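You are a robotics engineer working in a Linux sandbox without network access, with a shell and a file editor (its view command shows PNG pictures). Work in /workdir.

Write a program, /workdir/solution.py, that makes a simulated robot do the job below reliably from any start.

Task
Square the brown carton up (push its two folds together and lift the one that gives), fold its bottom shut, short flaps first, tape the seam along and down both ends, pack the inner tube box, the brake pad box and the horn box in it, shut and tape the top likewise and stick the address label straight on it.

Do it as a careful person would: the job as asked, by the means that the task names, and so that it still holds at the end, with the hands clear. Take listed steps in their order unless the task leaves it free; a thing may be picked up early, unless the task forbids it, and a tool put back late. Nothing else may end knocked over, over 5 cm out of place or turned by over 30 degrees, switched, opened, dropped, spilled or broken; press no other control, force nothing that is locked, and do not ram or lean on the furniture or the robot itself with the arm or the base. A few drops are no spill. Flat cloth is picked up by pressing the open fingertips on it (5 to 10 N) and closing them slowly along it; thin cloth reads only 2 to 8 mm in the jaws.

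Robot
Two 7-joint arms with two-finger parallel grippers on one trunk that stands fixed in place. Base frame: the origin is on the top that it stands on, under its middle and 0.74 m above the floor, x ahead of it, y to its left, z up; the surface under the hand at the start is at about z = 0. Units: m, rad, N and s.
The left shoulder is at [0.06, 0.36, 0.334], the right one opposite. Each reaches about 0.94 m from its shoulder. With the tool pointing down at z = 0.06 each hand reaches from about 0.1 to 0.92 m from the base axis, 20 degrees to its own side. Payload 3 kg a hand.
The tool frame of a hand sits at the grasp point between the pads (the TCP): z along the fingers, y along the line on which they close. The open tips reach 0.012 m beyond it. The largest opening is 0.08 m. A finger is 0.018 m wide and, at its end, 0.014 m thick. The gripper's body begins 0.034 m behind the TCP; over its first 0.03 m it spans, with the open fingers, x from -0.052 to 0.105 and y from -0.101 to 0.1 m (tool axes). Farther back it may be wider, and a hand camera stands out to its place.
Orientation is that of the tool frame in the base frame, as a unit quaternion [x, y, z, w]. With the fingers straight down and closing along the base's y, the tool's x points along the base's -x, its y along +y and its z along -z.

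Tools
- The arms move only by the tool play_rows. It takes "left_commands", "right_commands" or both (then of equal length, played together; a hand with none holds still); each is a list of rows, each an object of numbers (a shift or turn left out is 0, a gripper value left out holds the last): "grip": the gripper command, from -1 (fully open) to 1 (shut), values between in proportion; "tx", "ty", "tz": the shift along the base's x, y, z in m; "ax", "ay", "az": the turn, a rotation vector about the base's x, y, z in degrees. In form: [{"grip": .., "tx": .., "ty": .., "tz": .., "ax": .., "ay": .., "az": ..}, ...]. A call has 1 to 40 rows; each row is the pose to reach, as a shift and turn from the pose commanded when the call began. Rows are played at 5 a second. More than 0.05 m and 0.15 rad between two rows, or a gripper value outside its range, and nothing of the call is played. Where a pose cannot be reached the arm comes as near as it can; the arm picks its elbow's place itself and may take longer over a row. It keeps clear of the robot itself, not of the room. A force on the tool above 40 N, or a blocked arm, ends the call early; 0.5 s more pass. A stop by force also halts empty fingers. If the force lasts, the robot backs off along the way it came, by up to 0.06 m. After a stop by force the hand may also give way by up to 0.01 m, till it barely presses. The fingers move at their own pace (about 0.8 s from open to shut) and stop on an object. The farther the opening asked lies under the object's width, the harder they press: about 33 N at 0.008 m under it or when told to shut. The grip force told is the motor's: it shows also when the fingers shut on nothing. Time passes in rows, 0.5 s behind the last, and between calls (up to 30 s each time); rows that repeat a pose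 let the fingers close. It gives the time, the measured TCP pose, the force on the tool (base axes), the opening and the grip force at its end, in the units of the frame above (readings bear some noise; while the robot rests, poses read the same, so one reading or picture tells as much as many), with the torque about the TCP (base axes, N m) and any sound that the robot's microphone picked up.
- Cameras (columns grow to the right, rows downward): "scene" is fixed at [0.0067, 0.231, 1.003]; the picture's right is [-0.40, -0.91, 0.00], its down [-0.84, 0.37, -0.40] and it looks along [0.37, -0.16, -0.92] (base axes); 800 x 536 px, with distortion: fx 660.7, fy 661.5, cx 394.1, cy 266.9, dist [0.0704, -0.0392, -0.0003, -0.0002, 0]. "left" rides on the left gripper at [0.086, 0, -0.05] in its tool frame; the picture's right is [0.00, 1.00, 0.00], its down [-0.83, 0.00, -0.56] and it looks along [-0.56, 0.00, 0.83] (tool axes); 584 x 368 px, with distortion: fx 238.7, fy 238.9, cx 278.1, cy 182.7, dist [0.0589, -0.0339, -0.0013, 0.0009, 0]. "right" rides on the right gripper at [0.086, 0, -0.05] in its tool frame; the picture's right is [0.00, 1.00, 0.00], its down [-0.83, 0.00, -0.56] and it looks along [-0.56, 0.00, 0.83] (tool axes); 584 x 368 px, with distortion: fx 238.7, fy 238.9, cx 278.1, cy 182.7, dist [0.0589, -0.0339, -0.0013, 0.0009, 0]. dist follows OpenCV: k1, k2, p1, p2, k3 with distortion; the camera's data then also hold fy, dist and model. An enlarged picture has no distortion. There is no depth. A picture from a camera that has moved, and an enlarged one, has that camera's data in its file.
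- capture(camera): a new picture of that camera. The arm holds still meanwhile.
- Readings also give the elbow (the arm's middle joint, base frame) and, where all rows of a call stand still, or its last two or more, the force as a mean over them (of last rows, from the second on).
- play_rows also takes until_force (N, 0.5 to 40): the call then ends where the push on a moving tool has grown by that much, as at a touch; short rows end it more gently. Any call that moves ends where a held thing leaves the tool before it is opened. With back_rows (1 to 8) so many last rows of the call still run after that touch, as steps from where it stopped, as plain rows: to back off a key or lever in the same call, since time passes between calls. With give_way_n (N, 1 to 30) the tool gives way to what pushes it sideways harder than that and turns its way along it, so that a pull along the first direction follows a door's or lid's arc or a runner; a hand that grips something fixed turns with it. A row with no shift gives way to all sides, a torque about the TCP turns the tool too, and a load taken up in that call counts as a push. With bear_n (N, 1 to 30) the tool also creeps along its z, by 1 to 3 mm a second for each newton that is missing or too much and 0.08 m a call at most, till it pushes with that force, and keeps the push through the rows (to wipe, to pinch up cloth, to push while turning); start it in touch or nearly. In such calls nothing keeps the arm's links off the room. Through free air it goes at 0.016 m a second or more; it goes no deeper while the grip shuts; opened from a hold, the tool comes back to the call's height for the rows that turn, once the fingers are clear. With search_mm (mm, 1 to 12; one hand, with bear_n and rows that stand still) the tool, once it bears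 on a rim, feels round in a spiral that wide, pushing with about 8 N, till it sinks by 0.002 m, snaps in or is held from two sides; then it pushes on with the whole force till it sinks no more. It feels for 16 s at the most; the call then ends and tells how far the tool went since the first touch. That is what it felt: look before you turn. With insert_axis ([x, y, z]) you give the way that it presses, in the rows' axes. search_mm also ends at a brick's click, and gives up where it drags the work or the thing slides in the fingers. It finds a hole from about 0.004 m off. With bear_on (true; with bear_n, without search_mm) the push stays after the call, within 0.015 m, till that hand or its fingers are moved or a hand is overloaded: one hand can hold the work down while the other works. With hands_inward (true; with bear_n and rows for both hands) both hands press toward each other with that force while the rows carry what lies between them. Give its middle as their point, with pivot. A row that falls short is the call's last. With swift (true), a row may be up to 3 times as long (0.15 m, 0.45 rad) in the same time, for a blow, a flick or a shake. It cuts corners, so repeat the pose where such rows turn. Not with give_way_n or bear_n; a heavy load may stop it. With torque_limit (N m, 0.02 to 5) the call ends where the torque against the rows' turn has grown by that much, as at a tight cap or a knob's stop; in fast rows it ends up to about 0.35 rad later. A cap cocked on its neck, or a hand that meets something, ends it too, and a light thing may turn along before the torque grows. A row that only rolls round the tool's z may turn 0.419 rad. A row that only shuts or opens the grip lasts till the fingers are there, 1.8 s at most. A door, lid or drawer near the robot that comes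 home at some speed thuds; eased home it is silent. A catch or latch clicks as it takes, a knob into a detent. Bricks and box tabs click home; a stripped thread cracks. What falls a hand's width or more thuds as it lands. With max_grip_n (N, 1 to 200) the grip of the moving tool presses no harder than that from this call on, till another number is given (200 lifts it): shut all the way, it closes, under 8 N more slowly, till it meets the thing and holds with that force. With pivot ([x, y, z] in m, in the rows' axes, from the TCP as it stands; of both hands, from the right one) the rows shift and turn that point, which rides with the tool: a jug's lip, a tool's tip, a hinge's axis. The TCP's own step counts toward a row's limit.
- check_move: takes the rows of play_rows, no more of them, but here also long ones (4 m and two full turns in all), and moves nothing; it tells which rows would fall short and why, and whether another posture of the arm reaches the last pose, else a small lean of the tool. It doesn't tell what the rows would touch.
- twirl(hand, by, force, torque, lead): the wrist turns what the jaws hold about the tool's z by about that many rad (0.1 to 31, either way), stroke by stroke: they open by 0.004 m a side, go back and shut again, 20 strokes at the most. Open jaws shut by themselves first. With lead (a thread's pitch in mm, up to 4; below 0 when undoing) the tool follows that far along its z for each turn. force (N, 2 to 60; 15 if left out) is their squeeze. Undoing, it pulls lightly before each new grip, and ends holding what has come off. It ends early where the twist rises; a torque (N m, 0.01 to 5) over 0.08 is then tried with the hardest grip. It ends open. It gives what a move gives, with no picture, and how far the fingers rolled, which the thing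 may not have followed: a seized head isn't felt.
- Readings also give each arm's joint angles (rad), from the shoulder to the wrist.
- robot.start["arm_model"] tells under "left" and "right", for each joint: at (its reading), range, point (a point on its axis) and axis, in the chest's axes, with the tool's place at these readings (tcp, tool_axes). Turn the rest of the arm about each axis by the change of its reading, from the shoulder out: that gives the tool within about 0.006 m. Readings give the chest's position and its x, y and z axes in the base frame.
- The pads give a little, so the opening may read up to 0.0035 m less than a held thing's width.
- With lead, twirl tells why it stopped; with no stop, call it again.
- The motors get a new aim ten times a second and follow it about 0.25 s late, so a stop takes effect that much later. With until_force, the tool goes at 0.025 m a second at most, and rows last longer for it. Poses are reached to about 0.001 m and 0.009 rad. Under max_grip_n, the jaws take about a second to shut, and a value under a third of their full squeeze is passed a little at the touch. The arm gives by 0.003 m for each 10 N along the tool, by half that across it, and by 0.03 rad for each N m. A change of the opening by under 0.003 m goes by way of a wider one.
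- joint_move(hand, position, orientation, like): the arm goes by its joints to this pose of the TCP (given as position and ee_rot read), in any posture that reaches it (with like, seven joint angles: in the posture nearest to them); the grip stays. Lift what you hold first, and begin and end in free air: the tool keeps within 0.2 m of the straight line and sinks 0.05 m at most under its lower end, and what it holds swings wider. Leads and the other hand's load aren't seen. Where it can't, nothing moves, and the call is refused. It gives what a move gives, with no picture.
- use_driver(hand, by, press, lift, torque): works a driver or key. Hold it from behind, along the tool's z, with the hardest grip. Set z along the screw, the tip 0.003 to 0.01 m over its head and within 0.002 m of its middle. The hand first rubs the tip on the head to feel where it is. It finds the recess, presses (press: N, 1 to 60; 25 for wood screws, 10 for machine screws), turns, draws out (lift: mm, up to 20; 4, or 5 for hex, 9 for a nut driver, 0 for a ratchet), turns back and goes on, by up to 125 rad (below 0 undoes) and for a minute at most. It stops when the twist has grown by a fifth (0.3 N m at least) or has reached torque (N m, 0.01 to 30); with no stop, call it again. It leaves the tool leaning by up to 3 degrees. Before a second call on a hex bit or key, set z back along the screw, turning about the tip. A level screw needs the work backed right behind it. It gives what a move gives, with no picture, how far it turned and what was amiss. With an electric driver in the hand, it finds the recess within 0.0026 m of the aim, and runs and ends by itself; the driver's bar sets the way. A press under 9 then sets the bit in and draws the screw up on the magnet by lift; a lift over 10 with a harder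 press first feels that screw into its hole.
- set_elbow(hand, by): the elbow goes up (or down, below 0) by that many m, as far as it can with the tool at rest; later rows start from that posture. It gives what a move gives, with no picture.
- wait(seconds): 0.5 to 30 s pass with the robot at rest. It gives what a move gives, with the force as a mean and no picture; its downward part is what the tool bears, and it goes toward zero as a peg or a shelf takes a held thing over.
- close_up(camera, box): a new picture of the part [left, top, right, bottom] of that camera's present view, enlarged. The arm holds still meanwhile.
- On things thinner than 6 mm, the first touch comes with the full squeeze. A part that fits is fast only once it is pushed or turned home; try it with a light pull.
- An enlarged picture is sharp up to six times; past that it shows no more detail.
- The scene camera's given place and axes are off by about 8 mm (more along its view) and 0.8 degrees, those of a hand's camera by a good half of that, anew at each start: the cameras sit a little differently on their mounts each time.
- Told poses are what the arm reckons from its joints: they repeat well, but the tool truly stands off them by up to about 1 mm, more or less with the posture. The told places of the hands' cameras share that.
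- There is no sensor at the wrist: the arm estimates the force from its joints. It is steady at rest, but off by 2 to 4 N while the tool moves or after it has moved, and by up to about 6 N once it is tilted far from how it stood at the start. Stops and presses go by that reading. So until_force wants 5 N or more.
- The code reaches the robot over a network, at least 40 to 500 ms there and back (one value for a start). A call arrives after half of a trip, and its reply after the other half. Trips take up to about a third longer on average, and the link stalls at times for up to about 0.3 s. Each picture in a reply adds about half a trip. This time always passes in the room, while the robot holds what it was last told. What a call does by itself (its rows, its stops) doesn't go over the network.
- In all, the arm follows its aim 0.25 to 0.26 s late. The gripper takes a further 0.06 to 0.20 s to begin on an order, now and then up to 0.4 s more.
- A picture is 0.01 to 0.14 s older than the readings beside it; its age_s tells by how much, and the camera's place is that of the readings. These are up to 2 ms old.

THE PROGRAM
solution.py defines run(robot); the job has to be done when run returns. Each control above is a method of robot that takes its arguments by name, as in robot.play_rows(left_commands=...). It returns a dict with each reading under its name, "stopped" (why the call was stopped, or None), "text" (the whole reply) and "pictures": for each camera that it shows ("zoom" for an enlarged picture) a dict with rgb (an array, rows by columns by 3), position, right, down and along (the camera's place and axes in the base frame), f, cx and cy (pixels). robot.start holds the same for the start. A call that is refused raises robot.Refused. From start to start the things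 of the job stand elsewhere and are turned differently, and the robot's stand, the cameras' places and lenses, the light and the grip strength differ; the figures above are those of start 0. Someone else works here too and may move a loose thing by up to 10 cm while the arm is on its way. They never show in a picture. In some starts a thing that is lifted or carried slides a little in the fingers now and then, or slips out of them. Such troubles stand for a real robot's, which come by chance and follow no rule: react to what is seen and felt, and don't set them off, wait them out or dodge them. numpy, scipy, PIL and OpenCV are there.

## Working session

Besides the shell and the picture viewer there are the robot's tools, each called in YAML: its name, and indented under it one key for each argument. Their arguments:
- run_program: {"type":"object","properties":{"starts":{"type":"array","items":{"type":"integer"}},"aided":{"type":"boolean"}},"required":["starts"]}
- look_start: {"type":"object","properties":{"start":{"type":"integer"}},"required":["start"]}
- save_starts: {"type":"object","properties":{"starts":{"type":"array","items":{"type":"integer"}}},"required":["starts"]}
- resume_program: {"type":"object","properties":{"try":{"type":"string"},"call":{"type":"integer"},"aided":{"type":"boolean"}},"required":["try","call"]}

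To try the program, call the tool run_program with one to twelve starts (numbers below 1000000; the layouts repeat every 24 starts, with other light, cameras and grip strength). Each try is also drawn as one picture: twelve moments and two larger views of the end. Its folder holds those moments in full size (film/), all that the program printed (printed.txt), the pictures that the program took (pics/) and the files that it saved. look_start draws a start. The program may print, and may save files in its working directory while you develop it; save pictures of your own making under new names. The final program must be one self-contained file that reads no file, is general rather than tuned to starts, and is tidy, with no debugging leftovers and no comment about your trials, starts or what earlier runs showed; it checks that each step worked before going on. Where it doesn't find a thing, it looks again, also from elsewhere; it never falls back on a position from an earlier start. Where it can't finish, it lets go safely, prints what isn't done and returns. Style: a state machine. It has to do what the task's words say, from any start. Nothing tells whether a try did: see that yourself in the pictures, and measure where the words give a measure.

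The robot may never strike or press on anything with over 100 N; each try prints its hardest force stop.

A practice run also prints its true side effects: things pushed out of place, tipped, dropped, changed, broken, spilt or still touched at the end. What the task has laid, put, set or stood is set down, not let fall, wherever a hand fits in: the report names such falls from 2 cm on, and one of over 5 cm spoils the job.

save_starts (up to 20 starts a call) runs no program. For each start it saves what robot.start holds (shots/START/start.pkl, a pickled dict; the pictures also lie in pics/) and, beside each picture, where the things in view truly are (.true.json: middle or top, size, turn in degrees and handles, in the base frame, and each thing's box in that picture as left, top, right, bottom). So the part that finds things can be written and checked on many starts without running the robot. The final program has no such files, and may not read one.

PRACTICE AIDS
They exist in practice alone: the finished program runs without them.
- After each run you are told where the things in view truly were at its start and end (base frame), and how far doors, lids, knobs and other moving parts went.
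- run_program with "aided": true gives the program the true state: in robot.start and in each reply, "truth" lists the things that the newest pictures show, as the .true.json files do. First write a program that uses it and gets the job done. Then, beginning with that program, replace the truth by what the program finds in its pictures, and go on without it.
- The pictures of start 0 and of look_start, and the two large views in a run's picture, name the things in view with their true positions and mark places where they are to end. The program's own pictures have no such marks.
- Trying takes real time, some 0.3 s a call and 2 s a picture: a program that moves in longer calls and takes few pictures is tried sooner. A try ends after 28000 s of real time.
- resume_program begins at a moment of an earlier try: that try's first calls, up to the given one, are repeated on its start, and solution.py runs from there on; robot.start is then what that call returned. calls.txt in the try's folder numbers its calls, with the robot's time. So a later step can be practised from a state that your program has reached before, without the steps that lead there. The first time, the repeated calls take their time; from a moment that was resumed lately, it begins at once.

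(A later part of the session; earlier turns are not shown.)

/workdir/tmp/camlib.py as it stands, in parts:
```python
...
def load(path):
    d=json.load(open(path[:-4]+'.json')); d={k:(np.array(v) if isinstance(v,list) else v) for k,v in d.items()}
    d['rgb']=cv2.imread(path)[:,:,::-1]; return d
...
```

```bash
cd /workdir; for f in e8 e9 flaps pack x7; do echo "#### $f"; cat dev/$f.py; done
```

```text
#### e8
def tip(edge,out,tilt,x):
    """Shut fingers whose inner bottom edge lies at edge, leaning by tilt toward out."""
    R=tool(-Z*math.cos(tilt)-out*math.sin(tilt),x)
    return Pose(edge-R@vec(-0.009*np.sign(out@x),0,0.012),R,SHUT)
def main(robot):
    a=Mover(robot); blocks_from_truth(a)
    t=truth(a.reply)['brown carton']; c=vec(*t['centre'][:2],0); e1=turn(Z,rad(t['yaw']))@X
    shift=0.14; c=c-0.02*np.cross(Z,e1)
    def poses(deg,d,zl,tl,dz=0):
        al=rad(deg); s=shift*(1-math.cos(min(al,rad(90))))
        L=c+(s-0.115)*e1; K=L+0.23*e1
        off=-0.004*math.sin(al)*(deg>45)+max(0,zl-0.006)/math.tan(al)
        return tip(L+(d+off)*e1+zl*Z,-e1,rad(tl),-e1),tip(K+(0.16*math.cos(al)-d)*e1+(0.003+dz+0.16*math.sin(al))*Z,e1,rad(8),-e1)
    l0,r0=poses(2,-0.01,0.0035,8)
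    plan=[(2,.007,.0035,8),(6,.007,.0035,8),(12,.007,.0035,8),(20,.005,.0035,8),(30,.003,.0035,8),(40,.002,.0035,8),(50,.002,.004,12),(60,.002,.008,20),(70,.002,.016,28),(80,.002,.026,36),(90,.002,.036,42),(96,.002,.044,46)]
    W=[poses(*p) for p in plan]
    over=[poses(d,0,.04,40,dz)[1] for d,dz in ((100,-.001),(110,0),(120,.001),(130,.002),(140,.003))]
    a.grip('left',SHUT); a.grip('right',SHUT)
    a.approach('right',[[r0.moved(0.1*Z),r0]+[w[1] for w in W]+over])
    a.approach('left',[[l0.moved(0.1*Z),l0]+[w[0] for w in W]],need=-0.02)
    a.move(left=[l0.moved(0.02*Z),l0],right=[r0.moved(0.02*Z),r0],step=0.02,hold=2); snap(a)
    for p,(l,r) in zip(plan,W):
        a.move(left=l,right=r,step=0.003 if p[0]<5 else 0.006,hold=2); cstate(a,'al%d'%p[0])
    snap(a)
    a.move(right=over[0],left=a.aim['left'].moved(-0.01*e1+0.003*Z),step=0.004,hold=2); cstate(a,'100')
    a.move(left=a.aim['left'].moved(-0.15*e1+0.15*Z),step=0.03); cstate(a,'left off')
    for r in over[1:]:
        a.move(right=r,step=0.006,hold=2); cstate(a,'over')
    snap(a)
    for d in (130,120,110,100,90,80):
        a.move(right=poses(d,-0.003,.04,40,0.008)[1],step=0.006,hold=2); cstate(a,'back%d'%d)
    a.move(right=a.aim['right'].moved(0.05*e1+0.05*Z),hold=10); cstate(a,'end'); snap(a)
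#### e9
def setup(robot,n):
    a=Packer(robot)
    a.blocks.update({'leaflet':Block(vec(0.634+0.03,-0.075,0.102),turn(Z,rad(-89))@turn(X,rad(58.7)),[0.43,0.31,0.1]),
     'tube':Block([0.284,0.276,0.025],turn(Z,rad(4)),[.105,.052,.05]),'brake':Block([0.227,0.378,0.015],turn(Z,rad(-121)),[.07,.046,.03]),
     'horn':Block([0.392,0.42,0.023],turn(Z,rad(-157)),[.075,.055,.045]),'feeder':Block([0.525,0.244,0.038],turn(Z,rad(-87)),[.12,.118,.075]),
     'gun':Block([0.328,-0.4,0.029],turn(Z,rad(28)),[.307,.125,.058])})
    return a
def sense(a,shut=False):
    p,R,al,T=true_carton(a)
    a.carton=Carton(p+R@vec(0.08*math.cos(al),0,0.082),R,shut); cstate(a,'sense',[])
def steps(a,plan,tag,lo=1,hi=None,step=0.008,shots=()):
    for i in range(lo,hi or len(plan['left'])):
        a.move(**{h:w[i] for h,w in plan.items() if w[i] is not w[i-1]},step=step if max(np.linalg.norm(w[i].p-w[i-1].p) for w in plan.values())<.09 else .02,hold=2); cstate(a,'%s%d'%(tag,i))
        if a.reply['stopped']: raise Trouble('stop')
        if i in shots: snap(a)
def begin(robot,cls,shut=False):
    a=cls(robot); a.blocks=setup(robot,12).blocks; sense(a,shut); a.blocks['carton']=a.carton.body(); return a

def tstate(a,tag,hands=HANDS):
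    cstate(a,tag,hands)
    for t in a.reply.get('truth',[]):
        if 'tape' in t['name'] and 'gun' not in t['name']: print('   ',t)
    for k,v in a.reply.items():
        if 'sound' in k or 'heard' in k: print('   ',k,v)
GRIP=grip_in_gun(-0.187,rad(-12),-1); GRIP.p[2]=0.002
def fetch(a):
    t=truth(a.reply)['red tape gun']
    G=turn(Z,rad(t['yaw'])); o=vec(*t['centre'])+G@vec(0.1415,-0.0505,0); P=on(G,o,GRIP)
    a.grip('right',OPEN)
    w=a.approach([{'right':[P.moved(-0.06*P.R[:,2]),P,P.moved(0.1*Z+0.05*X)]}],touching=['gun'],need=-0.01)['right']
    a.move(right=P); a.grip('right',SHUT); gtruth(a,'shut',GRIP)
    a.move(right=P.moved(0.03*Z),step=0.01); a.move(right=w[2],step=0.02,hold=3); gtruth(a,'lift',GRIP)
    del a.blocks['gun']; a.load['right']=gun_load(GRIP)
def gun_at(a,s,z,f,lat=0):
    u,v=a.axes(); return on(gun_axes(u,rad(f)),a.carton.p+u*s+v*lat+Z*(HALF[1]+z),GRIP)
#### flaps


def touch(point, n, R):
    """Shut fingers with axes R that touch a face with normal n, the middle of their tip over point."""
    return Pose(point + n * (np.abs(n @ R) @ (0.009, 0.014, 0)) - 0.012 * R[:, 2], R, SHUT)


def lean(out, tilt, x):
    return tool(-Z * math.cos(rad(tilt)) - out * math.sin(rad(tilt)), x)


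def on_flap(hinge, out, angle, r, R, face=1):
    """Fingers on a flap's outer face (or -1, its inner one), the flap folded in by angle degrees."""
    c, s = math.cos(rad(angle)), math.sin(rad(angle))
    n, along = face * (out * c + Z * s), Z * c - out * s
    if n @ R[:, 2] > 0:
        side = unit(n - R[:, 2] * (n @ R[:, 2]))
        return touch(hinge + FLAP * along + (FLAP - r) * R[:, 2] + 0.002 * side, side, R)
    return touch(hinge + r * along + 0.002 * n, n, R)


class Folder(Packer):
    HOLDS = [(25, 30, 0.055)]

    def hinge(self, kind, out):
        return self.carton.p + out * HINGE[kind][0] + Z * HINGE[kind][1]

    def axes(self):
        u = self.carton.R[:, 0] * -np.sign(self.carton.R[1, 0])
        return u, np.cross(Z, u)

    def work(self, options, **limits):
        """Go to the start of the best plan for work on the carton itself."""
        whole = self.blocks["carton"]
        self.blocks["carton"] = Block(self.carton.p - 0.02 * Z, self.carton.R, 2 * HALF)
        room, plan, tracks = self.choose(options, ("carton",), **limits)
        if plan: why(self, room, options.index(plan), plan, tracks, ("carton",))
        self.blocks["carton"] = whole
        if room < -0.01:
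            raise Trouble("it is out of reach")
        self.enter(plan, tracks)
        return plan

    def flap_hands(self, kind):
        """Ways to set both hands at a pair of flaps: for each hand, the side and the tool's axes."""
        u, v = self.axes()
        ways = []
        if kind == "short":
            for (out, ahead), cam in itertools.product(((10, 20), (15, 10), (0, 25), (15, 0)), (1, -1)):
                ways.append({hand: (side, lean(unit(out * side + ahead * v), math.hypot(out, ahead), cam * side))
                             for hand, side in zip(HANDS, (-u, u))})
        else:
            for (near, far), cam, hand in itertools.product(((12, 25), (5, 30), (20, 20), (12, 12)), (-1, 1), HANDS):
                ways.append({hand: (-v, lean(-v, near, -cam * v)), other(hand): (v, lean(v, far, v))})
        return [{hand: way[hand] for hand in HANDS} for way in ways]

    def spread(self, kind, till):
        options = []
        for way in self.flap_hands(kind):
            plan = {}
            for hand, (out, R) in way.items():
                arc = [on_flap(self.hinge(kind, out), out, a, 0.06, R, -1) for a in (8, 0, -20, -40, -60, -80, -95, -till)]
                plan[hand] = [arc[0].moved(0.06 * Z)] + arc + [arc[-3], arc[-4], arc[-5].moved(0.05 * Z)]
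            options.append(plan)
        return self.work(options, enough=0.024)

    def fold_short(self, start, till):
        options = []
        angles = [a for a in (-80, -55, -30, -15, 0, 20, 40, 60, 75, 90, 105, 118) if start <= a] + [till]
        for way in self.flap_hands("short"):
            plan = {}
            for hand, (out, R) in way.items():
                arc = [on_flap(self.hinge("short", out), out, a, np.interp(a, (-20, 20, 90), (0.06, 0.054, 0.036)), R)
                       for a in angles]
                plan[hand] = [arc[0].moved(0.07 * Z)] + arc + [arc[-4], arc[-4].moved(0.13 * Z)]
            options.append(plan)
        return self.work(options, enough=0.024)

    def long_arc(self, out, along, back, tilt, camera):
        angles = (-75, -45, -25, 0, 20, 40, 60, 75, 88)
        arc = [on_flap(self.hinge("long", out) + along * self.axes()[0], out, a, np.interp(a, (0, 60), (0.066, 0.054)),
                       lean(back, np.interp(a, (-20, 70), (-4, tilt)), camera * back)) for a in angles]
        arc[0] = arc[0].moved(0.01 * out + 0.01 * Z, SHUT)
        return [arc[0].moved(0.08 * Z, SHUT)] + arc

    def far_flap(self):
        u, v = self.axes()
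        options = []
        for x, tilt, heading, along in itertools.product((-v,), (40, 50), (0, -25, 25), (-0.04, -0.06)):
            press = Pose(self.carton.p + (HALF[1] - 0.006) * Z - 0.055 * v, tool(-Z, x), OPEN)
            far = self.long_arc(v, along, turn(Z, rad(heading)) @ v, tilt, 1)
            left = [press.moved(0.09 * Z, OPEN)] + [press] * 6 + [press.moved(0.01 * Z)] * 2 + [press.moved(0.02 * Z)] * 2
            options.append({"left": left + [press.moved(0.11 * Z)], "right": far[:1] + far[:-1] + [far[-1].moved(-0.008 * Z)]})
        return self.work(options, enough=0.024)

    def near_flap(self):
        u, v = self.axes()
        options = []
        for tilt, heading, along, camera in ((10, -30, 0.065, -1), (20, -35, 0.07, -1), (25, 30, 0.055, -1), (10, 30, 0.055, -1),
                                             (25, 30, 0.055, 1), (10, 30, 0.055, 1), (10, -50, 0.07, 1), (25, 50, 0.06, 1)):
            near = self.long_arc(-v, along, turn(Z, rad(heading)) @ -v, tilt, camera)
            options.append({"left": near + [near[-1].moved(0, OPEN), near[-1].moved(0.033 * v, OPEN)]})
        return self.work(options, enough=0.024)
#### pack


# Each box: its size, and how it goes in: along and across the seam, its roll, the hand's pitch, the height of its middle.
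BOXES = {"inner tube box": ((0.105, 0.052, 0.05), (-0.06, 0.007, -25, 18, 0.047)),
         "brake pad box": ((0.07, 0.046, 0.03), (0.005, 0.005, 2, 15, 0.032)),
         "horn box": ((0.075, 0.055, 0.045), (0.058, -0.009, 17, 6, 0.045))}


class Filler(Folder):
    def pick_options(self, name, skews=(0,), pitches=None):
        box = self.blocks[name]
        options = []
        for skew, pitch, hand, sign in itertools.product(skews, pitches or BOXES[name][1][3:4], HANDS, (1, -1)):
            x = turn(Z, rad(skew)) @ box.R[:, 0] * sign
            grasp = Pose(box.p + Z * (box.size[2] / 2 - 0.003), lean(-x, pitch, x), OPEN)
            options.append({hand: [grasp.moved(0.08 * Z, OPEN), grasp, grasp.moved(0.13 * Z, OPEN)]})
        return options

    def drop_options(self, name, hand):
        size, (along, across, roll, pitch, height) = BOXES[name]
        u, v = self.axes()
        options = []
        for x in (v, -v):
            roll_R = turn(np.cross(u, Z), rad(roll))
            middle = self.carton.p * (1, 1, 0) + along * u + across * x + height * Z
            pose = Pose(middle + roll_R @ Z * (size[2] / 2 - 0.003), roll_R @ lean(-x, pitch, x))
            options.append({hand: [pose.moved(0.17 * Z), pose.moved(0.05 * Z), pose]})
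        return options
#### x7
def main(robot):
    a=begin(robot,Folder,True); gun=a.blocks.pop('gun'); a.load['right']=gun_load(GRIP); u,v=a.axes()
    a.move(left=a.aim['left'].moved(0.08*Z),step=0.02); tstate(a,'left off')
    G=turn(Z,rad(28)); o=vec(.328,-.4,.029)+G@vec(0.1415,-0.0505,0); P=on(G,o,GRIP)
    w=a.approach([{'right':[P.moved(0.1*Z+0.05*X),P.moved(0.02*Z),P,P.moved(-0.06*P.R[:,2])]}],need=-0.01)['right']
    a.move(right=w[1],step=0.02); a.move(right=P,step=0.005,hold=2); gtruth(a,'down',GRIP)
    a.grip('right',OPEN); a.move(right=w[3]); a.load['right']=[]; a.blocks['gun']=gun
    c=a.carton.p+0.03*Z
    for h,e in (('right',u),('left',-u)):
        t=c+0.119*e; a.approach([{h:w} for w in views(t,[t+.12*e+vec(x,0,z) for x in (0.05,0.12) for z in (.12,.17)])]); r=snap(a,cam=h); print([ (t['centre'],t['yaw']) for t in r['truth'] if 'gun' in t['name']])
    R=np.array([[0,0,1],[-1,0,0],[0,-1,0.]]); a.carton.R=Rot.from_rotvec(rotvec(a.carton.R@R.T)*Z).as_matrix()@R
    R1=turn(R[:,0],rad(90))@R
    a.carry([a.carton.standing((x,0),R1) for x in (.29,.31)],(70,80,60)); snap(a)
    a.park('left'); R2=turn(R[:,0],rad(180))@R; goal=a.carton.standing((0.27,0),R2)
    opts=[a.tip_plan(h,goal,45,0,c) for h in HANDS for c in (1,-1)]
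    b=a.blocks.pop('carton'); room,plan,tracks=a.choose(opts); why(a,room,opts.index(plan),plan,tracks); a.blocks['carton']=b
    a.enter(plan,tracks); (h,w),=plan.items()
    for i in range(1,len(w)):
        a.move(**{h:w[i]},step=0.012,spin=0.06,hold=2); cstate(a,'tip%d w%.3f'%(i,a.width(h)),[h])
        if i in (3,7,10): snap(a)
    snap(a); print('goal',goal.p)
```

```bash
cd /workdir; for f in x8 x9 x10; do echo "#### $f"; cat dev/$f.py; done; cat tmp/dry.py
```

```text
#### x8
def btruth(a,tag):
    print(tag,[(n[:4],t['centre'],t['yaw'],t.get('tilt')) for n,t in truth(a.reply).items() if n.endswith('box')])
def main(robot):
    a=begin(robot,Filler,True); b=a.blocks
    for n,k in zip(BOXES,('tube','brake','horn')): b[n]=b.pop(k)
    R=np.round(a.carton.R); a.carton.R=Rot.from_rotvec(rotvec(a.carton.R@R.T)*Z).as_matrix()@R; a.carton.p[2]=.053
    P=Pose(a.carton.p+vec(-.082,0,.115),tool(-Z,Y),gap(.03)); d=vec(0.005,-.085,0)
    a.move(right=[P.moved(.06*Z,gap(.03)),P],step=.015) if a.aim['right'].R[1,0]>0 else (P:=Pose(P.p,tool(-Z,-Y),gap(.03)),a.move(right=[P.moved(.06*Z,gap(.03)),P],step=.015))
    a.grip('right',SHUT); a.move(right=P.moved(d),step=.01); a.grip('right',gap(.03)); a.move(right=P.moved(d+.07*Z)); a.carton.p+=d; b['carton']=a.carton.body(); cstate(a,'slid')
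    for h in HANDS: a.grip(h,SHUT)
    for kind,till in (('long',106),('short',120)):
        w=a.spread(kind,till); a.move(**{h:p[1] for h,p in w.items()},step=.02)
        a.move(**{h:p[2:9] for h,p in w.items()},step=.008,hold=2); cstate(a,kind)
        a.move(**{h:p[9:] for h,p in w.items()},step=.012,hold=2); cstate(a,'after')
        b['carton']=Block(a.carton.p+.05*Z,turn(Z,rad(-90)),(.24,.31,.2) if kind=='long' else (.38,.31,.11))
    snap(a); a.park('right'); a.park('left')
    for name in BOXES:
        if name=='brake pad box':
            plan=a.approach(a.pick_options(name,(25,-25,90),(0,20,-20)),touching=[name],need=-.01,tries=40); (h,w),=plan.items(); a.grip(h,OPEN)
            a.move(**{h:w[1]},step=.02,hold=1); a.grip(h,SHUT); a.move(**{h:w[2].moved(0)},step=.025); print(name,a.width(h),a.force(h)); btruth(a,'up')
            box=b.pop(name); opts=[]
            for yaw in (0,180):
                R=turn(Z,rad(yaw))@box.R.T; P=Pose(vec(.31,.29,0)+Z*(w[1].p[2]+.001),R@w[1].R); opts.append({h:[P.moved(.1*Z),P]})
            a.load[h]=[(x,0,.022,.036) for x in (-.025,.025)]
            w=a.approach(opts,need=-.01)[h]; a.move(**{h:w[1]},step=.02,hold=1); a.grip(h,OPEN); a.move(**{h:w[0]}); a.load[h]=[]
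            t=truth(snap(a,cam=h)).get(name); print(t); b[name]=Block(t['centre'],turn(Z,rad(t['yaw'])),box.size) if not hasattr(robot._r,'dry_') else Block((.31,.29,.015),np.eye(3),box.size)
            a.park(h)
        plan=a.approach(a.pick_options(name),touching=[name],need=-.01); (h,w),=plan.items(); a.grip(h,OPEN)
        a.move(**{h:w[1]},step=.02,hold=1); a.grip(h,SHUT); a.move(**{h:w[2].moved(0)},step=.025); print(name,a.width(h),a.force(h))
        del b[name]; a.load[h]=[(x,0,.022,.036) for x in (-.025,.025)]
        whole=b.pop('carton'); opts=a.drop_options(name,h); room,plan,tracks=a.choose(opts); why(a,room,opts.index(plan),plan,tracks); b['carton']=whole
        a.enter(plan,tracks); w=plan[h]
        a.move(**{h:w[1]},step=.025); a.move(**{h:w[2]},step=.01,hold=2); cstate(a,'in',[h]); btruth(a,'')
        a.grip(h,gap(a.width(h)+.01)); a.move(**{h:w[1]},step=.01); a.move(**{h:w[0]}); a.load[h]=[]
        r=snap(a,cam=h); a.reply['truth']=r['truth']; cstate(a,'out',[]); btruth(a,''); a.park(h)
    snap(a)
#### x9
def upright(a):
    R=np.round(a.carton.R); a.carton.R=Rot.from_rotvec(rotvec(a.carton.R@R.T)*Z).as_matrix()@R; a.carton.p[2]=.053
def tape(a):
    L=0.131; u,v=a.axes(); top=a.carton.p+HALF[1]*Z
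    W=[gun_at(a,*w) for w in [(-L-0.03,0.06,95),(-L-0.02,-0.05,95),(-L+.006,-0.05,95),(-L+.006,0,95),(-L+.002,.01,95),(-.119,.009,92),(-0.08,0.007,92),
       (-.04,.007,88),(0,.007,80),(.04,.007,68),(.08,.007,55),(.105,.007,44),
       (.119,.008,38),(.13,.008,34),(.137,.002,30),(.137,-.012,28),(.127,-.012,28),(.127,-.055,28),(.127,-.055,48),(.13,-.055,56),(.16,-.055,56),(.18,.03,56)]]
    a.approach([{'right':W}],need=-0.015,shared=7)
    a.move(right=W[1],step=.02,hold=1); a.move(right=W[2],step=.005,hold=3); tstate(a,'stick')
    a.move(right=W[3:7],step=.008,hold=2); tstate(a,'over')
    a.move(left=[a.aim['left'].moved(0.03*Z),a.aim['left'].moved(0.09*Z)],step=0.02,hold=1); tstate(a,'left off')
    a.park('left')
    a.move(right=W[7:12],step=.01,spin=.05,hold=2); tstate(a,'top',['right'])
    opts=[]
    for t,x in itertools.product((0,15),(u,-u)):
        P=touch(top-0.06*u,Z,lean(-u,t,x)); opts.append({'left':[P.moved(0.07*Z,OPEN),P.moved(-0.004*Z,OPEN)]})
    w=a.work(opts)['left']; a.move(left=[w[1].moved(0.01*Z),w[1].moved(0)],step=0.01,hold=2); tstate(a,'hold')
    a.move(right=W[12:17],step=.006,spin=.05,hold=1); tstate(a,'corner')
    a.move(right=W[17],step=.008,hold=1); tstate(a,'down')
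    a.move(right=W[18:20],step=.008,spin=.04,hold=1); tstate(a,'cut')
    a.move(right=W[20:],left=a.aim['left'].moved(.08*Z),step=.02); tstate(a,'away')
def main(robot):
    a=begin(robot,Filler,True); b=a.blocks; upright(a)
    for k in ('tube','brake','horn'): del b[k]
    b['carton']=Block(a.carton.p+.05*Z,turn(Z,rad(-90)),(.38,.31,.11))
    for h in HANDS: a.grip(h,SHUT)
    w=a.fold_short(-80,122); n=len(w['left'])
    a.move(**{h:p[1] for h,p in w.items()},step=.02)
    for i,j in ((2,4),(4,7),(7,11),(11,n-2),(n-2,n-1),(n-1,n)):
        a.move(**{h:p[i:j] for h,p in w.items()},step=.008 if j<n else .02,hold=2); cstate(a,'sh%d'%j)
    sense(a,True); upright(a); b['carton']=Block(a.carton.p+.05*Z,turn(Z,rad(-90)),(.24,.31,.11))
    a.grip('left',OPEN)
    w=a.far_flap(); snap(a,cam='left')
    for i,j in ((1,2),(2,7),(7,10),(10,11),(11,12)):
        a.move(**{h:p[i:j] for h,p in w.items()},step=.01,hold=2); cstate(a,'far%d'%j)
    a.grip('left',SHUT); w=a.near_flap()['left']
    for i,j in ((1,2),(2,10),(10,12)):
        a.move(left=w[i:j],step=.01,hold=2); cstate(a,'near%d'%j)
    a.move(left=a.aim['left'].moved(-0.008*Z),step=0.003,hold=2); cstate(a,'press')
    a.move(right=a.aim['right'].moved(.08*Z+.04*X),step=0.02); snap(a); cstate(a,'right off')
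    sense(a,True); upright(a); b['carton']=Block(a.carton.p-0.04*Z,a.carton.R,[.238,.186,.168])
    a.approach([{'right':w} for w in views([.33,-.4,.03],[(.42,-.4,.35),(.45,-.35,.35)])]); a.reply['truth']=snap(a,cam='right')['truth']
    if 'red tape gun' not in truth(a.reply): a.reply['truth']=[dict(name='red tape gun',centre=[.328,-.4,.029],yaw=28)]
    fetch(a); tape(a); snap(a)
#### x10
def ltruth(a,tag,h):
    t=truth(a.reply).get('address label')
    print(tag,'p',a.pose(h).p,'F',a.force(h),'w%.4f'%a.width(h),a.reply.get('heard',''),t and [t[k] for k in ('centre','yaw','tilt','foot_top_z')],(a.reply['stopped'] or '')[:60])
def main(robot):
    a=begin(robot,Filler,True); b=a.blocks
    b['carton']=Block(a.carton.p-0.04*Z,a.carton.R,[.238,.186,.168])
    f=turn(Z,rad(-87))@Y; end=vec(.499,.243,.075)-.057*f; side=np.cross(Z,f); th=rad(60)
    a.park('left'); a.park('right')
    0 and a.approach([{'right':w} for w in views(end,[end-k*side+vec(x,0,z) for k in (.33,.38) for x in (0.0,0.03) for z in (.1,.13)],(0,40,-40,180))],need=-.01)
    look=lambda:0
    d=f*math.cos(th)-Z*math.sin(th); n=f*math.sin(th)+Z*math.cos(th); edge=end+.038*f
    opts=[]
    for c in (1,-1):
        R=tool(d,c*side)
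        pad=lambda P,g:Pose(P+(.014-.012)*d+g/2*n,R,gap(g))
        arc=[pad(edge+.038*(-f*math.cos(k)+Z*math.sin(k)),g) for k,g in zip(np.linspace(0,th,5),(.06,.06,.05,.02,0))]
        first=pad(end-.012*f-.004*Z,.06)
        opts.append({'left':[first.moved(.06*Z,gap(.06)),first,pad(end-.003*f-.004*Z,.06)]+arc+[arc[-1].moved(.12*Z-.02*f)]})
    a.grip('left',gap(.06)); w=a.approach(opts,['feeder'],need=-.01)['left']
    for i in range(1,len(w)-1):
        a.move(left=w[i],step=.02 if i<2 else .004,hold=3); ltruth(a,'l%d'%i,'left')
        if i in (4,6,7): look()
    a.move(left=w[-2].moved(.03*Z),step=.005,hold=2); ltruth(a,'up','left'); look()
    a.move(left=w[-1],step=.02,hold=2); ltruth(a,'up','left')
    c=np.sign(w[0].R[:,0]@side); u,v=a.axes(); top=a.carton.p+HALF[1]*Z; E=top+.057*u+.04*v; a.blocks['carton'].p[2]-=0
    a.park('right'); a.load['left']=[(0,0,z,.04) for z in (.03,.08)]
    th=rad(55); d=u*math.cos(th)-Z*math.sin(th); n=u*math.sin(th)+Z*math.cos(th); R=tool(d,c*np.cross(Z,u))
    tip=lambda P:Pose(P-.012*d,R)
    bent=lambda k:tip(E-(.1-k+k*math.sin(th)/th)*u+k*(1-math.cos(th))/th*Z)
    W=[tip(E-.1*d+.06*Z),tip(E-.1*d+.02*Z),tip(E-.1*d),bent(.1),bent(.045)]
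    W+=[W[-1].moved(.01*n,gap(.02)),W[-1].moved(.01*n-.015*u),W[-1].moved(.01*n-.04*u+.01*Z),W[-1].moved(.06*Z-.05*u)]
    opts=[]
    for t,x in itertools.product((20,35),(1,-1)):
        P=touch(E-.014*u,Z,lean(u,t,x*u)); opts.append({'left':W,'right':[P.moved(.09*Z+.05*u,SHUT)]*4+[P.moved(.02*Z)]+[P.moved(-.003*Z)]*4})
    a.grip('right',SHUT); w=a.work(opts)
    for i in range(1,len(W)):
        a.move(left=W[i],step=.005,hold=2) if i<5 else None
        if i==4: a.move(right=w['right'][4],step=.02)
        if i==5: a.move(right=w['right'][5],step=.005,hold=3); print(a.force('right'))
        a.move(left=W[i],step=.005,hold=3) if i>=5 else None
        ltruth(a,'w%d'%i,'left')
        if i>3: zoom_at(a,'scene',E-.05*u,.25); a.robot.capture(camera='right')
    a.move(right=w['right'][0],step=.02); ltruth(a,'off','left'); a.park('left');  a.park('right'); zoom_at(a,'scene',E-.05*u,.25); ltruth(a,'off','left')
"""Kinematic dry run of solution.py: python3 tmp/dry.py START"""
import sys,pickle,json,glob,numpy as np
g={'__name__':'sol'}; exec(compile(open('/workdir/solution.py').read(),'solution.py','exec'),g)
Rot=g['Rot']; Pose=g['Pose']
GUNS={}
class Robot:
    class Refused(Exception): pass
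    dry_=True
    def __init__(s,n,log=None,call=None):
        s.start=pickle.load(open('/workdir/shots/%d/start.pkl'%n,'rb')); T={}
        for f in glob.glob('/workdir/shots/%d/pics/*.true.json'%n):
            for t in json.load(open(f))['things']: T[t['name']]=t
        s.start['truth']=list(T.values())
        if log:
            L=pickle.load(open(log+'/log.pkl','rb'))
            for e in L[:call%len(L)+1]: s.start.update(e[2])
        s.q={h:np.array(s.start[h+'_joint angles']) for h in g['HANDS']}; s.t=0; s.w={h:.08 for h in s.q}
        s.cmd={h:g['forward'](h,s.q[h]) for h in s.q}
    def rep(s,**k):
        r=dict(s.start); r.update(stopped=None,text='',clock=s.t)
        for h in s.q:
            P=g['forward'](h,s.q[h]); r[h+'_position']=P.p.tolist(); r[h+'_ee_rot']=Rot.from_matrix(P.R).as_quat().tolist(); r[h+'_joint angles']=s.q[h].tolist(); r[h+'_width']=s.w[h]
        r.update(k); return r
    def play_rows(s,left_commands=None,right_commands=None,swift=False,**o):
        extra={}
        for h,rows in (('left',left_commands),('right',right_commands)):
            if not rows: continue
            assert len(rows)<=40
            c=s.cmd[h]; last=c
            for i,r in enumerate(rows):
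                P=Pose(c.p+[r.get(k,0) for k in ('tx','ty','tz')],Rot.from_rotvec(np.radians([r.get(k,0) for k in ('ax','ay','az')])).as_matrix()@c.R)
                k=3 if swift else 1
                if np.linalg.norm(P.p-last.p)>0.05*k or np.linalg.norm(g['rotvec'](P.R@last.R.T))>0.15*k: raise s.Refused('row too long')
                q=g['follow'](h,s.q[h][None],[P])[0,0]
                if (q>g['JOINT_HI']).any() or (q<g['JOINT_LO']-[0,0,0,0,0,.376,0]).any():
                    extra[h+' hand out of reach']='row %d %s'%(i,np.round(q,2)); last=g['forward'](h,s.q[h]); break
                s.q[h]=q; last=P
                if 'grip' in r: s.w[h]=max(0.022*(r['grip']>0.9),(1-r['grip'])*.04)
            s.cmd[h]=last
        s.t+=0.2*len(left_commands or right_commands)+.5
        return s.rep(**extra)
    def joint_move(s,hand,position,orientation,like=None):
        P=Pose(position,Rot.from_quat(orientation).as_matrix()); Q=g['postures'](hand,P,0.01); like=s.q[hand] if like is None else like
        s.q[hand]=Q[np.linalg.norm(Q-like,axis=1).argmin()]; s.cmd[hand]=P; s.t+=3; return s.rep()
    def __getattr__(s,n): return lambda **k:s.rep()
if __name__=='__main__':
    g['run'](Robot(int(sys.argv[1]),*([sys.argv[2],int(sys.argv[3])] if len(sys.argv)>2 else [])))
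```

```bash
cd /workdir; awk '/^def tip\(/,0' runs/023_start12/solution.py; cut -c1-130 runs/023_start12/printed.txt | head -40
```

```text
def tip(edge,out,tilt,x):
    """Shut fingers whose inner bottom edge lies at edge, leaning by tilt toward out."""
    R=tool(-Z*math.cos(tilt)-out*math.sin(tilt),x)
    return Pose(edge-R@vec(-0.009*np.sign(out@x),0,0.012),R,SHUT)
def main(robot):
    a=Mover(robot); blocks_from_truth(a)
    t=truth(a.reply)['brown carton']; c=vec(*t['centre'][:2],0); e1=turn(Z,rad(t['yaw']))@X
    shift=0.14; c=c-0.02*np.cross(Z,e1)
    def poses(deg,d,zl,tl,dz=0):
        al=rad(deg); s=shift*(1-math.cos(min(al,rad(90))))
        L=c+(s-0.115)*e1; K=L+0.23*e1
        off=-0.004*math.sin(al)*(deg>45)+max(0,zl-0.006)/math.tan(al)
        return tip(L+(d+off)*e1+zl*Z,-e1,rad(tl),-e1),tip(K+(0.16*math.cos(al)-d)*e1+(0.003+dz+0.16*math.sin(al))*Z,e1,rad(8),-e1)
    l0,r0=poses(2,-0.01,0.0035,8)
    plan=[(2,.007,.0035,8),(6,.007,.0035,8),(12,.007,.0035,8),(20,.005,.0035,8),(30,.003,.0035,8),(40,.002,.0035,8),(50,.002,.004,12),(60,.002,.008,20),(70,.002,.016,28),(80,.002,.026,36),(90,.002,.036,42),(96,.002,.044,46)]
    W=[poses(*p) for p in plan]
    over=[poses(d,0,.04,40,dz)[1] for d,dz in ((100,-.001),(110,0),(120,.001),(130,.002),(140,.003))]
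    a.grip('left',SHUT); a.grip('right',SHUT)
    a.approach('right',[[r0.moved(0.1*Z),r0]+[w[1] for w in W]+over])
    a.approach('left',[[l0.moved(0.1*Z),l0]+[w[0] for w in W]],need=-0.02)
    a.move(left=[l0.moved(0.02*Z),l0],right=[r0.moved(0.02*Z),r0],step=0.02,hold=2); snap(a)
    for p,(l,r) in zip(plan,W):
        a.move(left=l,right=r,step=0.003 if p[0]<5 else 0.006,hold=2); cstate(a,'al%d'%p[0])
    snap(a)
    a.move(right=over[0],left=a.aim['left'].moved(-0.01*e1+0.003*Z),step=0.004,hold=2); cstate(a,'100')
    a.move(left=a.aim['left'].moved(-0.15*e1+0.15*Z),step=0.03); cstate(a,'left off')
    for r in over[1:]:
        a.move(right=r,step=0.006,hold=2); cstate(a,'over')
    snap(a)
    for d in (130,120,110,100,90,80):
        a.move(right=poses(d,-0.003,.04,40,0.008)[1],step=0.006,hold=2); cstate(a,'back%d'%d)
    a.move(right=a.aim['right'].moved(0.05*e1+0.05*Z),hold=10); cstate(a,'end'); snap(a)
approach right [-0.74 -0.75  1.34  2.99  1.36  0.86  0.99] joints 8@11/21 self 39@0/21 pole 52@0/21
approach left [ 0.81 -0.06 -0.19  2.87  0.41  0.28 -1.41] inner tube box 9@3/19 feeder 10@3/19 self 26@18/19
 C[0.371, 0.019, 0.002] yaw-94.0 tilt0 sz[0.23, 0.101, 0.004] lw=2 lBf=0 bw=178 ltf=0 bBf=0 fBf=0 ftf=0 btf=0
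al2 t=14 Fl=[ 2 15 2] Fr=[ -2 -15  1] p=[0.371 0.019 0.002] e1=[-0.06 -1.  -0. ] e2=[ 1.  -0.06 0. ] al=2  
al6 t=16 Fl=[ 1 15 2] Fr=[ -1 -15  1] p=[0.371 0.019 0.002] e1=[-0.06 -1.  -0. ] e2=[ 1.  -0.06 0. ] al=6  
al12 t=17 Fl=[ 1 16 1] Fr=[ 1 -15  0] p=[0.371 0.016 0.002] e1=[-0.07 -1.  0. ] e2=[ 1.  -0.07 0. ] al=12  
al20 t=19 Fl=[ 0 11 0] Fr=[ -2 -10  2] p=[0.371 0.011 0.002] e1=[-0.06 -1.  0. ] e2=[ 1.  -0.06 -0. ] al=20  
al30 t=22 Fl=[ 0 6 -1] Fr=[-1 -6 1] p=[0.37 0.  0.002] e1=[-0.06 -1.  -0. ] e2=[ 1.  -0.06 -0. ] al=30  
al40 t=24 Fl=[1 6 1] Fr=[ 0 -6 0] p=[ 0.37 -0.013 0.002] e1=[-0.06 -1.  -0. ] e2=[ 1.  -0.06 0. ] al=40  
al50 t=25 Fl=[-1 3 3] Fr=[ 1 -2 0] p=[ 0.368 -0.029 0.003] e1=[-0.06 -1.  -0. ] e2=[ 1.  -0.06 -0. ] al=50  
al60 t=27 Fl=[ 0 2 -1] Fr=[ 2 -3 2] p=[ 0.367 -0.05  0.004] e1=[-0.06 -1.  -0.02] e2=[ 1.  -0.06 -0. ] al=61  
al70 t=30 Fl=[-1 3 -1] Fr=[ 1 -4 3] p=[ 0.366 -0.074 0.009] e1=[-0.06 -1.  -0.06] e2=[ 1.  -0.06 -0. ] al=74  
al80 t=31 Fl=[ 0 2 -1] Fr=[ 0 -2 4] p=[ 0.364 -0.097 0.014] e1=[-0.06 -0.99 -0.11] e2=[ 1.  -0.06 -0. ] al=86  
al90 t=33 Fl=[ 0 5 -1] Fr=[-1 -1 5] p=[ 0.363 -0.116 0.019] e1=[-0.06 -0.99 -0.15] e2=[ 1.  -0.06 0. ] al=97  
al96 t=35 Fl=[0 0 1] Fr=[1 1 4] p=[ 0.363 -0.123 0.002] e1=[-0.07 -1.  -0. ] e2=[ 1.  -0.07 0. ] al=98  
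 C[0.363, -0.123, 0.002] yaw-94.0 tilt0 sz[0.23, 0.101, 0.004] lw=97 lBf=0 ltf=0 bw=82 rtf=0 bBf=0 fBf=0 btf=0 ftf=0
100 t=37 Fl=[ 0 -2 1] Fr=[0 0 6] p=[ 0.363 -0.123 0.002] e1=[-0.07 -1.  -0. ] e2=[ 1.  -0.07 -0. ] al=101  
left off t=40 Fl=[ 0 -1 1] Fr=[0 0 7] p=[ 0.363 -0.123 0.002] e1=[-0.07 -1.  -0. ] e2=[ 1.  -0.07 -0. ] al=101  
over t=42 Fl=[ 0 -1 1] Fr=[2 1 5] p=[ 0.363 -0.123 0.002] e1=[-0.07 -1.  -0. ] e2=[ 1.  -0.07 -0. ] al=111  
over t=44 Fl=[ 0 -1 2] Fr=[1 1 3] p=[ 0.364 -0.124 0.002] e1=[-0.07 -1.  0. ] e2=[ 1.  -0.07 -0. ] al=121  
over t=46 Fl=[ 0 -1 1] Fr=[-2 0 3] p=[ 0.363 -0.124 0.002] e1=[-0.07 -1.  0. ] e2=[ 1.  -0.07 -0. ] al=131  
over t=48 Fl=[-1 -1 1] Fr=[ -2 -12 36] p=[ 0.366 -0.116 0.002] e1=[-0.07 -1.  0. ] e2=[ 1.  -0.07 -0. ] al=135  
 C[0.366, -0.116, 0.002] yaw-94.0 tilt0 sz[0.23, 0.101, 0.004] bw=45 rtf=0 bBf=0 fBf=0 btf=0 ftf=0 lw=135 lBf=0 ltf=0
back130 t=51 Fl=[-1 -1 1] Fr=[2 0 1] p=[ 0.363 -0.119 0.002] e1=[-0.08 -1.  0. ] e2=[ 1.  -0.08 -0. ] al=127  
back120 t=53 Fl=[-1 -2 0] Fr=[-1 1 2] p=[ 0.363 -0.119 0.001] e1=[-0.08 -1.  -0. ] e2=[ 1.  -0.08 -0. ] al=118  
back110 t=55 Fl=[-1 -1 1] Fr=[0 0 0] p=[ 0.364 -0.12  0.002] e1=[-0.08 -1.  0. ] e2=[ 1.  -0.08 -0. ] al=107  
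back100 t=58 Fl=[-1 -1 1] Fr=[0 1 1] p=[ 0.364 -0.12  0.002] e1=[-0.08 -1.  -0. ] e2=[ 1.  -0.08 -0. ] al=95  
back90 t=60 Fl=[-1 -1 0] Fr=[0 2 0] p=[ 0.364 -0.12  0.002] e1=[-0.07 -1.  -0. ] e2=[ 1.  -0.07 -0. ] al=87  
back80 t=61 Fl=[-1 -1 0] Fr=[0 2 0] p=[ 0.364 -0.12  0.002] e1=[-0.07 -1.  -0. ] e2=[ 1.  -0.07 -0. ] al=87  
end t=64 Fl=[-2 -1 1] Fr=[ 0 3 -1] p=[ 0.364 -0.12  0.002] e1=[-0.07 -1.  -0. ] e2=[ 1.  -0.07 -0. ] al=87  
 C[0.364, -0.12, 0.002] yaw-94.0 tilt0 sz[0.23, 0.101, 0.004] rw=86 rBf=0 bw=93 rtf=0 bBf=0 lw=86 btf=0 lBf=0 ltf=0
```

```bash
cd /workdir; cut -c1-150 runs/035_start12/printed.txt | head -40; echo; cut -c1-150 runs/037_start12/printed.txt | head -30
```

```text
sense t=377 c=[280  4 131] yaw-89.4 up-1:0 al=88 bB=90 fB=90 lB=90 rB=90 
left off t=379 Fl=[-2 -1 0] Fr=[-1 4 -6] c=[279  4 132] yaw-89.3 up-1:0 al=88 bB=90 fB=90 lB=90 rB=90 
approach #0 16 apart 1000 |r joints 16@6/7 other arm 24@4/7 hand at table 60
down t=386 F=[0.2, 3.0, 10.6] M=[0.0, 0.03, 0.09] w=0.0000 gf=16 off(gun mm)=[ 14. -12. -29.] stopped in row 1 (right hand): the held thing left the t
approach #0 40 apart 1000 |r joints 73@0/1 self 79@0/1 hand at carton 55
 C[0.198, 0.006, 0.132] yaw-89.0 tilt90 sz[0.23, 0.101, 0.004] lBf=89 rw=87 fBf=90 bBf=90 rBf=89 lw=87 rtf=0 bw=92 ltf=0 ftf=0
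[]
approach #0 40 apart 1000 |l joints 57@0/1 self 68@0/1 hand at carton 54
 C[0.198, 0.006, 0.132] yaw-89.0 tilt90 sz[0.23, 0.101, 0.004] rw=87 lw=87 rBf=89 lBf=89 rtf=0 ltf=0 bBf=90 bw=92 fBf=90 btf=0
[]
approach #14 24 apart 167 arms 102 |l joints 24@22/24 self 62@21/24 hand at feeder 22 |r self 25@13/24 joints 27@21/24 hand at table 73
near t=417 Fl=[0 0 0] Fr=[ 0 4 -1] c=[279  4 132] yaw-89.3 up-1:0 al=88 bB=90 fB=90 lB=90 rB=90 
clamp t=419 Fl=[1 6 1] Fr=[ 0 -3 -2] c=[280  5 132] yaw-89.0 up-1:0 al=88 bB=90 fB=90 lB=90 rB=90 
lift t=420 Fl=[ 1 6 -2] Fr=[ 1 -4 -2] c=[283  6 141] yaw-89.1 up-1:7 al=88 bB=90 fB=90 lB=90 rB=90 
turned t=425 Fl=[-1 7 1] Fr=[ 3 -6 1] c=[366  2 146] yaw-89.7 up+2:16 al=88 bB=90 fB=90 lB=90 rB=90 
 C[0.343, 0.005, 0.068] yaw-90.0 tilt16 sz[0.23, 0.101, 0.004] lw=87 rw=87 lBf=89 rBf=89 ltf=0 rtf=0 bBf=90 bw=92 fBf=90 btf=0
down t=427 Fl=[0 5 0] Fr=[ 2 -4 0] c=[361  2 130] yaw-89.7 up+2:21 al=88 bB=90 fB=90 lB=90 rB=90 
rolled t=431 Fl=[0 3 2] Fr=[ 1 -4 -1] c=[311  2 84] yaw-90.3 up+2:0 al=88 bB=90 fB=90 lB=90 rB=90 
off t=433 Fl=[ 0 -1 1] Fr=[2 2 0] c=[311  2 84] yaw-90.4 up+2:0 al=88 bB=90 fB=90 lB=90 rB=90 
 C[0.311, 0.005, 0.002] yaw-90.0 tilt0 sz[0.23, 0.101, 0.004] lw=87 rw=87 lBf=89 rBf=89 bw=92 bBf=90 rtf=0 ltf=0 btf=0 fBf=90
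approach #2 40 apart 1000 |r self 52@14/25 joints 54@21/25 hand at leaflet 26
tip1 w0.060 t=447 Fr=[ 0 3 -1] c=[311  2 84] yaw-90.4 up+2:0 al=88 bB=90 lB=90 rB=90 
tip2 w0.060 t=449 Fr=[0 2 0] c=[311  2 84] yaw-90.4 up+2:0 al=88 bB=90 fB=90 lB=90 rB=90 
tip3 w0.035 t=451 Fr=[-1 2 0] c=[311  2 84] yaw-90.4 up+2:0 al=88 bB=90 fB=90 lB=90 rB=90 
 C[0.311, 0.005, 0.002] yaw-90.0 tilt0 sz[0.23, 0.101, 0.004] btf=0 bw=92 rtf=0 ltf=0 bBf=90 rw=87 lw=87 rBf=89 lBf=89 fBf=90
tip4 w0.030 t=453 Fr=[ 1 2 -1] c=[298  2 91] yaw-90.4 up+2:9 al=88 bB=90 fB=90 lB=90 rB=90 
tip5 w0.024 t=455 Fr=[ 1 4 -2] c=[281  2 96] yaw-91.0 up+2:21 al=88 bB=90 fB=90 lB=90 rB=90 
tip6 w0.017 t=457 Fr=[1 2 0] c=[264  2 98] yaw-91.5 up+2:34 al=88 bB=90 fB=90 lB=90 rB=90 
tip7 w0.009 t=459 Fr=[ 0 3 -2] c=[244  3 92] yaw-92.0 up+1:40 al=88 bB=90 fB=90 lB=90 rB=90 
 C[0.307, 0.004, 0.04] yaw-92.0 tilt50 sz[0.23, 0.101, 0.004] btf=0 bw=92 rtf=0 ltf=0 ftf=1 bBf=90 rw=87 lw=87 rBf=89 lBf=89 fBf=90
tip8 w0.003 t=461 Fr=[ 1 4 -1] c=[236  4 95] yaw-90.9 up+1:42 al=88 bB=90 bT=3 fB=90 lB=90 rB=90 
tip9 w0.003 t=463 Fr=[-1 2 0] c=[242  3 88] yaw-91.1 up+1:33 al=88 bB=90 fB=90 lB=90 rB=90 
tip10 w0.003 t=465 Fr=[ 0 0 -1] c=[253  4 78] yaw-90.4 up+1:21 al=88 bB=90 bT=2 fB=90 lB=90 rB=90 
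 C[0.33, 0.006, 0.049] yaw-90.0 tilt69 sz[0.23, 0.101, 0.004] btf=1 bw=92 rtf=0 ltf=0 ftf=1 bBf=90 rw=87 lw=87 rBf=89 lBf=89 fBf=90
tip11 w0.003 t=467 Fr=[1 0 0] c=[262  4 66] yaw-90.1 up+1:9 al=88 bB=90 bT=2 fB=90 lB=90 rB=90 
tip12 w0.003 t=469 Fr=[ 0 -4 14] c=[271  3 52] yaw-90.2 up+1:0 al=88 bB=90 fB=90 lB=90 rB=90 
tip13 w0.030 t=471 Fr=[ 0 -1 0] c=[271  3 52] yaw-90.2 up+1:0 al=88 bB=90 fB=90 lB=90 rB=90 
tip14 w0.030 t=474 Fr=[2 0 1] c=[271  3 52] yaw-90.2 up+1:0 al=88 bB=90 fB=90 lB=90 rB=90 
 C[0.353, 0.005, 0.052] yaw-90.0 tilt90 sz[0.23, 0.101, 0.004] btf=0 rtf=0 ltf=0 bw=92 ftf=1 rw=87 lw=87 bBf=90 rBf=89 lBf=89 fBf=90
goal [0.27  0.    0.053]

sense t=658 c=[277 -73 52] yaw-90.6 up+1:0 al=88 rT=-59 
approach #4 24 apart 55 arms 38 |l joints 62@3/20 self 79@19/20 hand at carton 16 |r joints 24@3/20 self 27@2/20 hand at carton 16
sh4 t=674 Fl=[1 4 4] Fr=[0 0 1] c=[270 -83 52] yaw-89.9 up+1:0 al=88 bT=-54 fT=-53 lB=90 lT=-42 rB=90 rT=-21 
sh7 t=677 Fl=[1 0 1] Fr=[1 1 0] c=[269 -87 52] yaw-90.1 up+1:0 al=88 bT=-53 fB=90 fT=-53 lB=90 lT=2 rB=90 rT=26 stopped in row 10 (left hand): the for
sh11 t=680 Fl=[-1 -6 9] Fr=[0 4 6] c=[269 -87 52] yaw-90.2 up+1:0 al=88 bT=-53 fB=90 fT=-74 lB=90 lT=82 rB=90 rT=86 
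sh14 t=682 Fl=[-1 1 14] Fr=[ 0 -1 12] c=[269 -87 52] yaw-90.2 up+1:0 al=88 bB=90 fB=90 fT=-101 lB=90 lT=120 rB=90 rT=107 
sh15 t=684 Fl=[ 0 -3 4] Fr=[1 4 1] c=[269 -87 52] yaw-90.2 up+1:0 al=88 bT=-53 fB=90 fT=-77 lB=90 lT=86 rB=90 rT=88 
sh16 t=686 Fl=[ 0 -2 -1] Fr=[ 0 2 -1] c=[269 -87 52] yaw-90.2 up+1:0 al=88 bT=-53 fB=90 fT=-55 lB=90 lT=61 rB=90 rT=52 
sense t=686 c=[269 -87 52] yaw-90.2 up+1:0 al=88 bT=-53 fB=90 fT=-55 lB=90 lT=61 rB=90 rT=52 
approach #10 14 apart 48 arms 14 |l pole 28@4/22 self 56@21/22 hand at carton 48 |r self 29@8/22 joints 38@19/22 hand at carton 24
 C[0.351, -0.084, 0.052] yaw-90.0 tilt90 sz[0.23, 0.101, 0.004] btf=-53 ftf=-55 rtf=52 ltf=61 bw=92 lw=87 bBf=90 rw=87 rBf=89 lBf=89
far2 t=704 Fl=[-2 2 5] Fr=[1 0 2] c=[ 269 -100  52] yaw-88.1 up+1:0 al=88 bB=90 bT=-53 fB=90 fT=-55 lB=90 lT=105 rB=90 rT=95 
far7 t=710 Fl=[-3 1 4] Fr=[2 0 2] c=[ 268 -100  52] yaw-87.9 up+1:0 al=88 bB=90 bT=-53 fB=90 fT=16 lB=90 lT=105 rB=90 rT=95 
far10 t=713 Fl=[-1 -2 0] Fr=[2 1 5] c=[ 268 -100  52] yaw-87.9 up+1:0 al=88 bB=90 bT=-53 fB=90 fT=69 lB=90 lT=89 rB=90 rT=88 
far11 t=715 Fl=[ 0 -2 0] Fr=[ 2 0 14] c=[ 268 -100  52] yaw-87.9 up+1:0 al=88 bB=90 bT=-53 fB=90 fT=90 lB=90 lT=90 rB=90 rT=90 
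far12 t=718 Fl=[ 0 -1 0] Fr=[ 1 1 14] c=[ 268 -100  52] yaw-87.9 up+1:0 al=88 bB=90 bT=-53 fB=90 fT=90 lB=90 lT=90 rB=90 rT=90 
approach #5 7 apart 1000 |l other arm 7@0/14 pole 20@2/14 hand at carton 65
REFUSED left [-0.264 -0.469  1.503  2.428  0.646  0.857  0.771] [-0.141 -0.202  1.659  2.385  0.394  0.745  1.752] [ 0.214 -0.087  0.21 ] [ 0.08  -0.1
REFUSED left [-0.166 -0.497  1.375  2.409  0.623  0.935  0.78 ] [-0.141 -0.202  1.659  2.385  0.394  0.745  1.752] [ 0.215 -0.086  0.24 ] [ 0.08  -0.1
REFUSED left [-0.096 -0.531  1.274  2.375  0.606  1.023  0.785] [-0.141 -0.202  1.659  2.385  0.394  0.745  1.752] [ 0.213 -0.087  0.271] [ 0.08  -0.1
CRASH Trouble('the left arm cannot get there') [('main', 946), ('near_flap', 847), ('work', 785), ('enter', 516), ('travel', 502)]
```

```bash
cd /workdir; cat > tmp/lay2.py <<'E'
import sys,os,pickle,numpy as np,cv2; sys.path.insert(0,'/workdir/tmp'); import lay
def things(n):
    T=lay.things(n)
    import glob
    for d in glob.glob('/workdir/runs/*_start%d'%n):
        if int(d.split('/')[-1][:3])<41 or not os.path.exists(d+'/log.pkl'): continue
        for e in pickle.load(open(d+'/log.pkl','rb'))[:20]:
            for t in e[2].get('truth',[]): T.setdefault(t['name'],t)
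    if n==12: T['red tape gun']=dict(centre=[.328,-.4,.029],yaw=28,size=[.307,.125,.058])
    return T
if __name__=='__main__':
  ims=[]
  for n in range(24):
    T=things(n); im=np.full((215,390,3),255,np.uint8)
    P=lambda p:(int(205-p[1]*290),int(205-p[0]*290))
    def rect(c,yaw,sz,col):
        R=np.array([[np.cos(yaw),-np.sin(yaw)],[np.sin(yaw),np.cos(yaw)]])
        cv2.polylines(im,[np.array([P(np.array(c[:2])+R@(np.array(k)*np.array(sz[:2])/2)) for k in ((1,1),(1,-1),(-1,-1),(-1,1))])],True,col,1,cv2.LINE_AA)
    rect((.275,-.02),0,(.168,.238),(210,210,210))
    for y in (.36,-.36): cv2.circle(im,P((.06,y)),22,(150,150,150),1)
    cv2.circle(im,P((0,0)),12,(150,150,150),1)
    for k,t in T.items():
        col={'inner tube box':(0,160,0),'brake pad box':(0,0,255),'horn box':(255,0,0),'label feeder':(0,0,0),'address label':(128,128,128),'red tape gun':(255,0,255),'carton leaflet':(0,0,0)}.get(k)
        y=np.radians(t.get('yaw',0))
        if col: rect(t['centre'],y,t['size'],col)
        if k=='brown carton': rect(np.array(t['centre'][:2])+.08*np.array([np.cos(y),np.sin(y)]),y,np.array([.39,.26]),(50,130,200))
    cv2.putText(im,str(n),(3,15),0,.55,(0,0,0),1); cv2.rectangle(im,(0,0),(389,214),(200,200,200)); ims.append(im)
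  ims.append(ims[0]*0); cv2.imwrite('/workdir/tmp/a.png',np.vstack([np.hstack(ims[i:i+5]) for i in range(0,25,5)]))
E
python3 tmp/lay2.py
```

```text
(no output)
```

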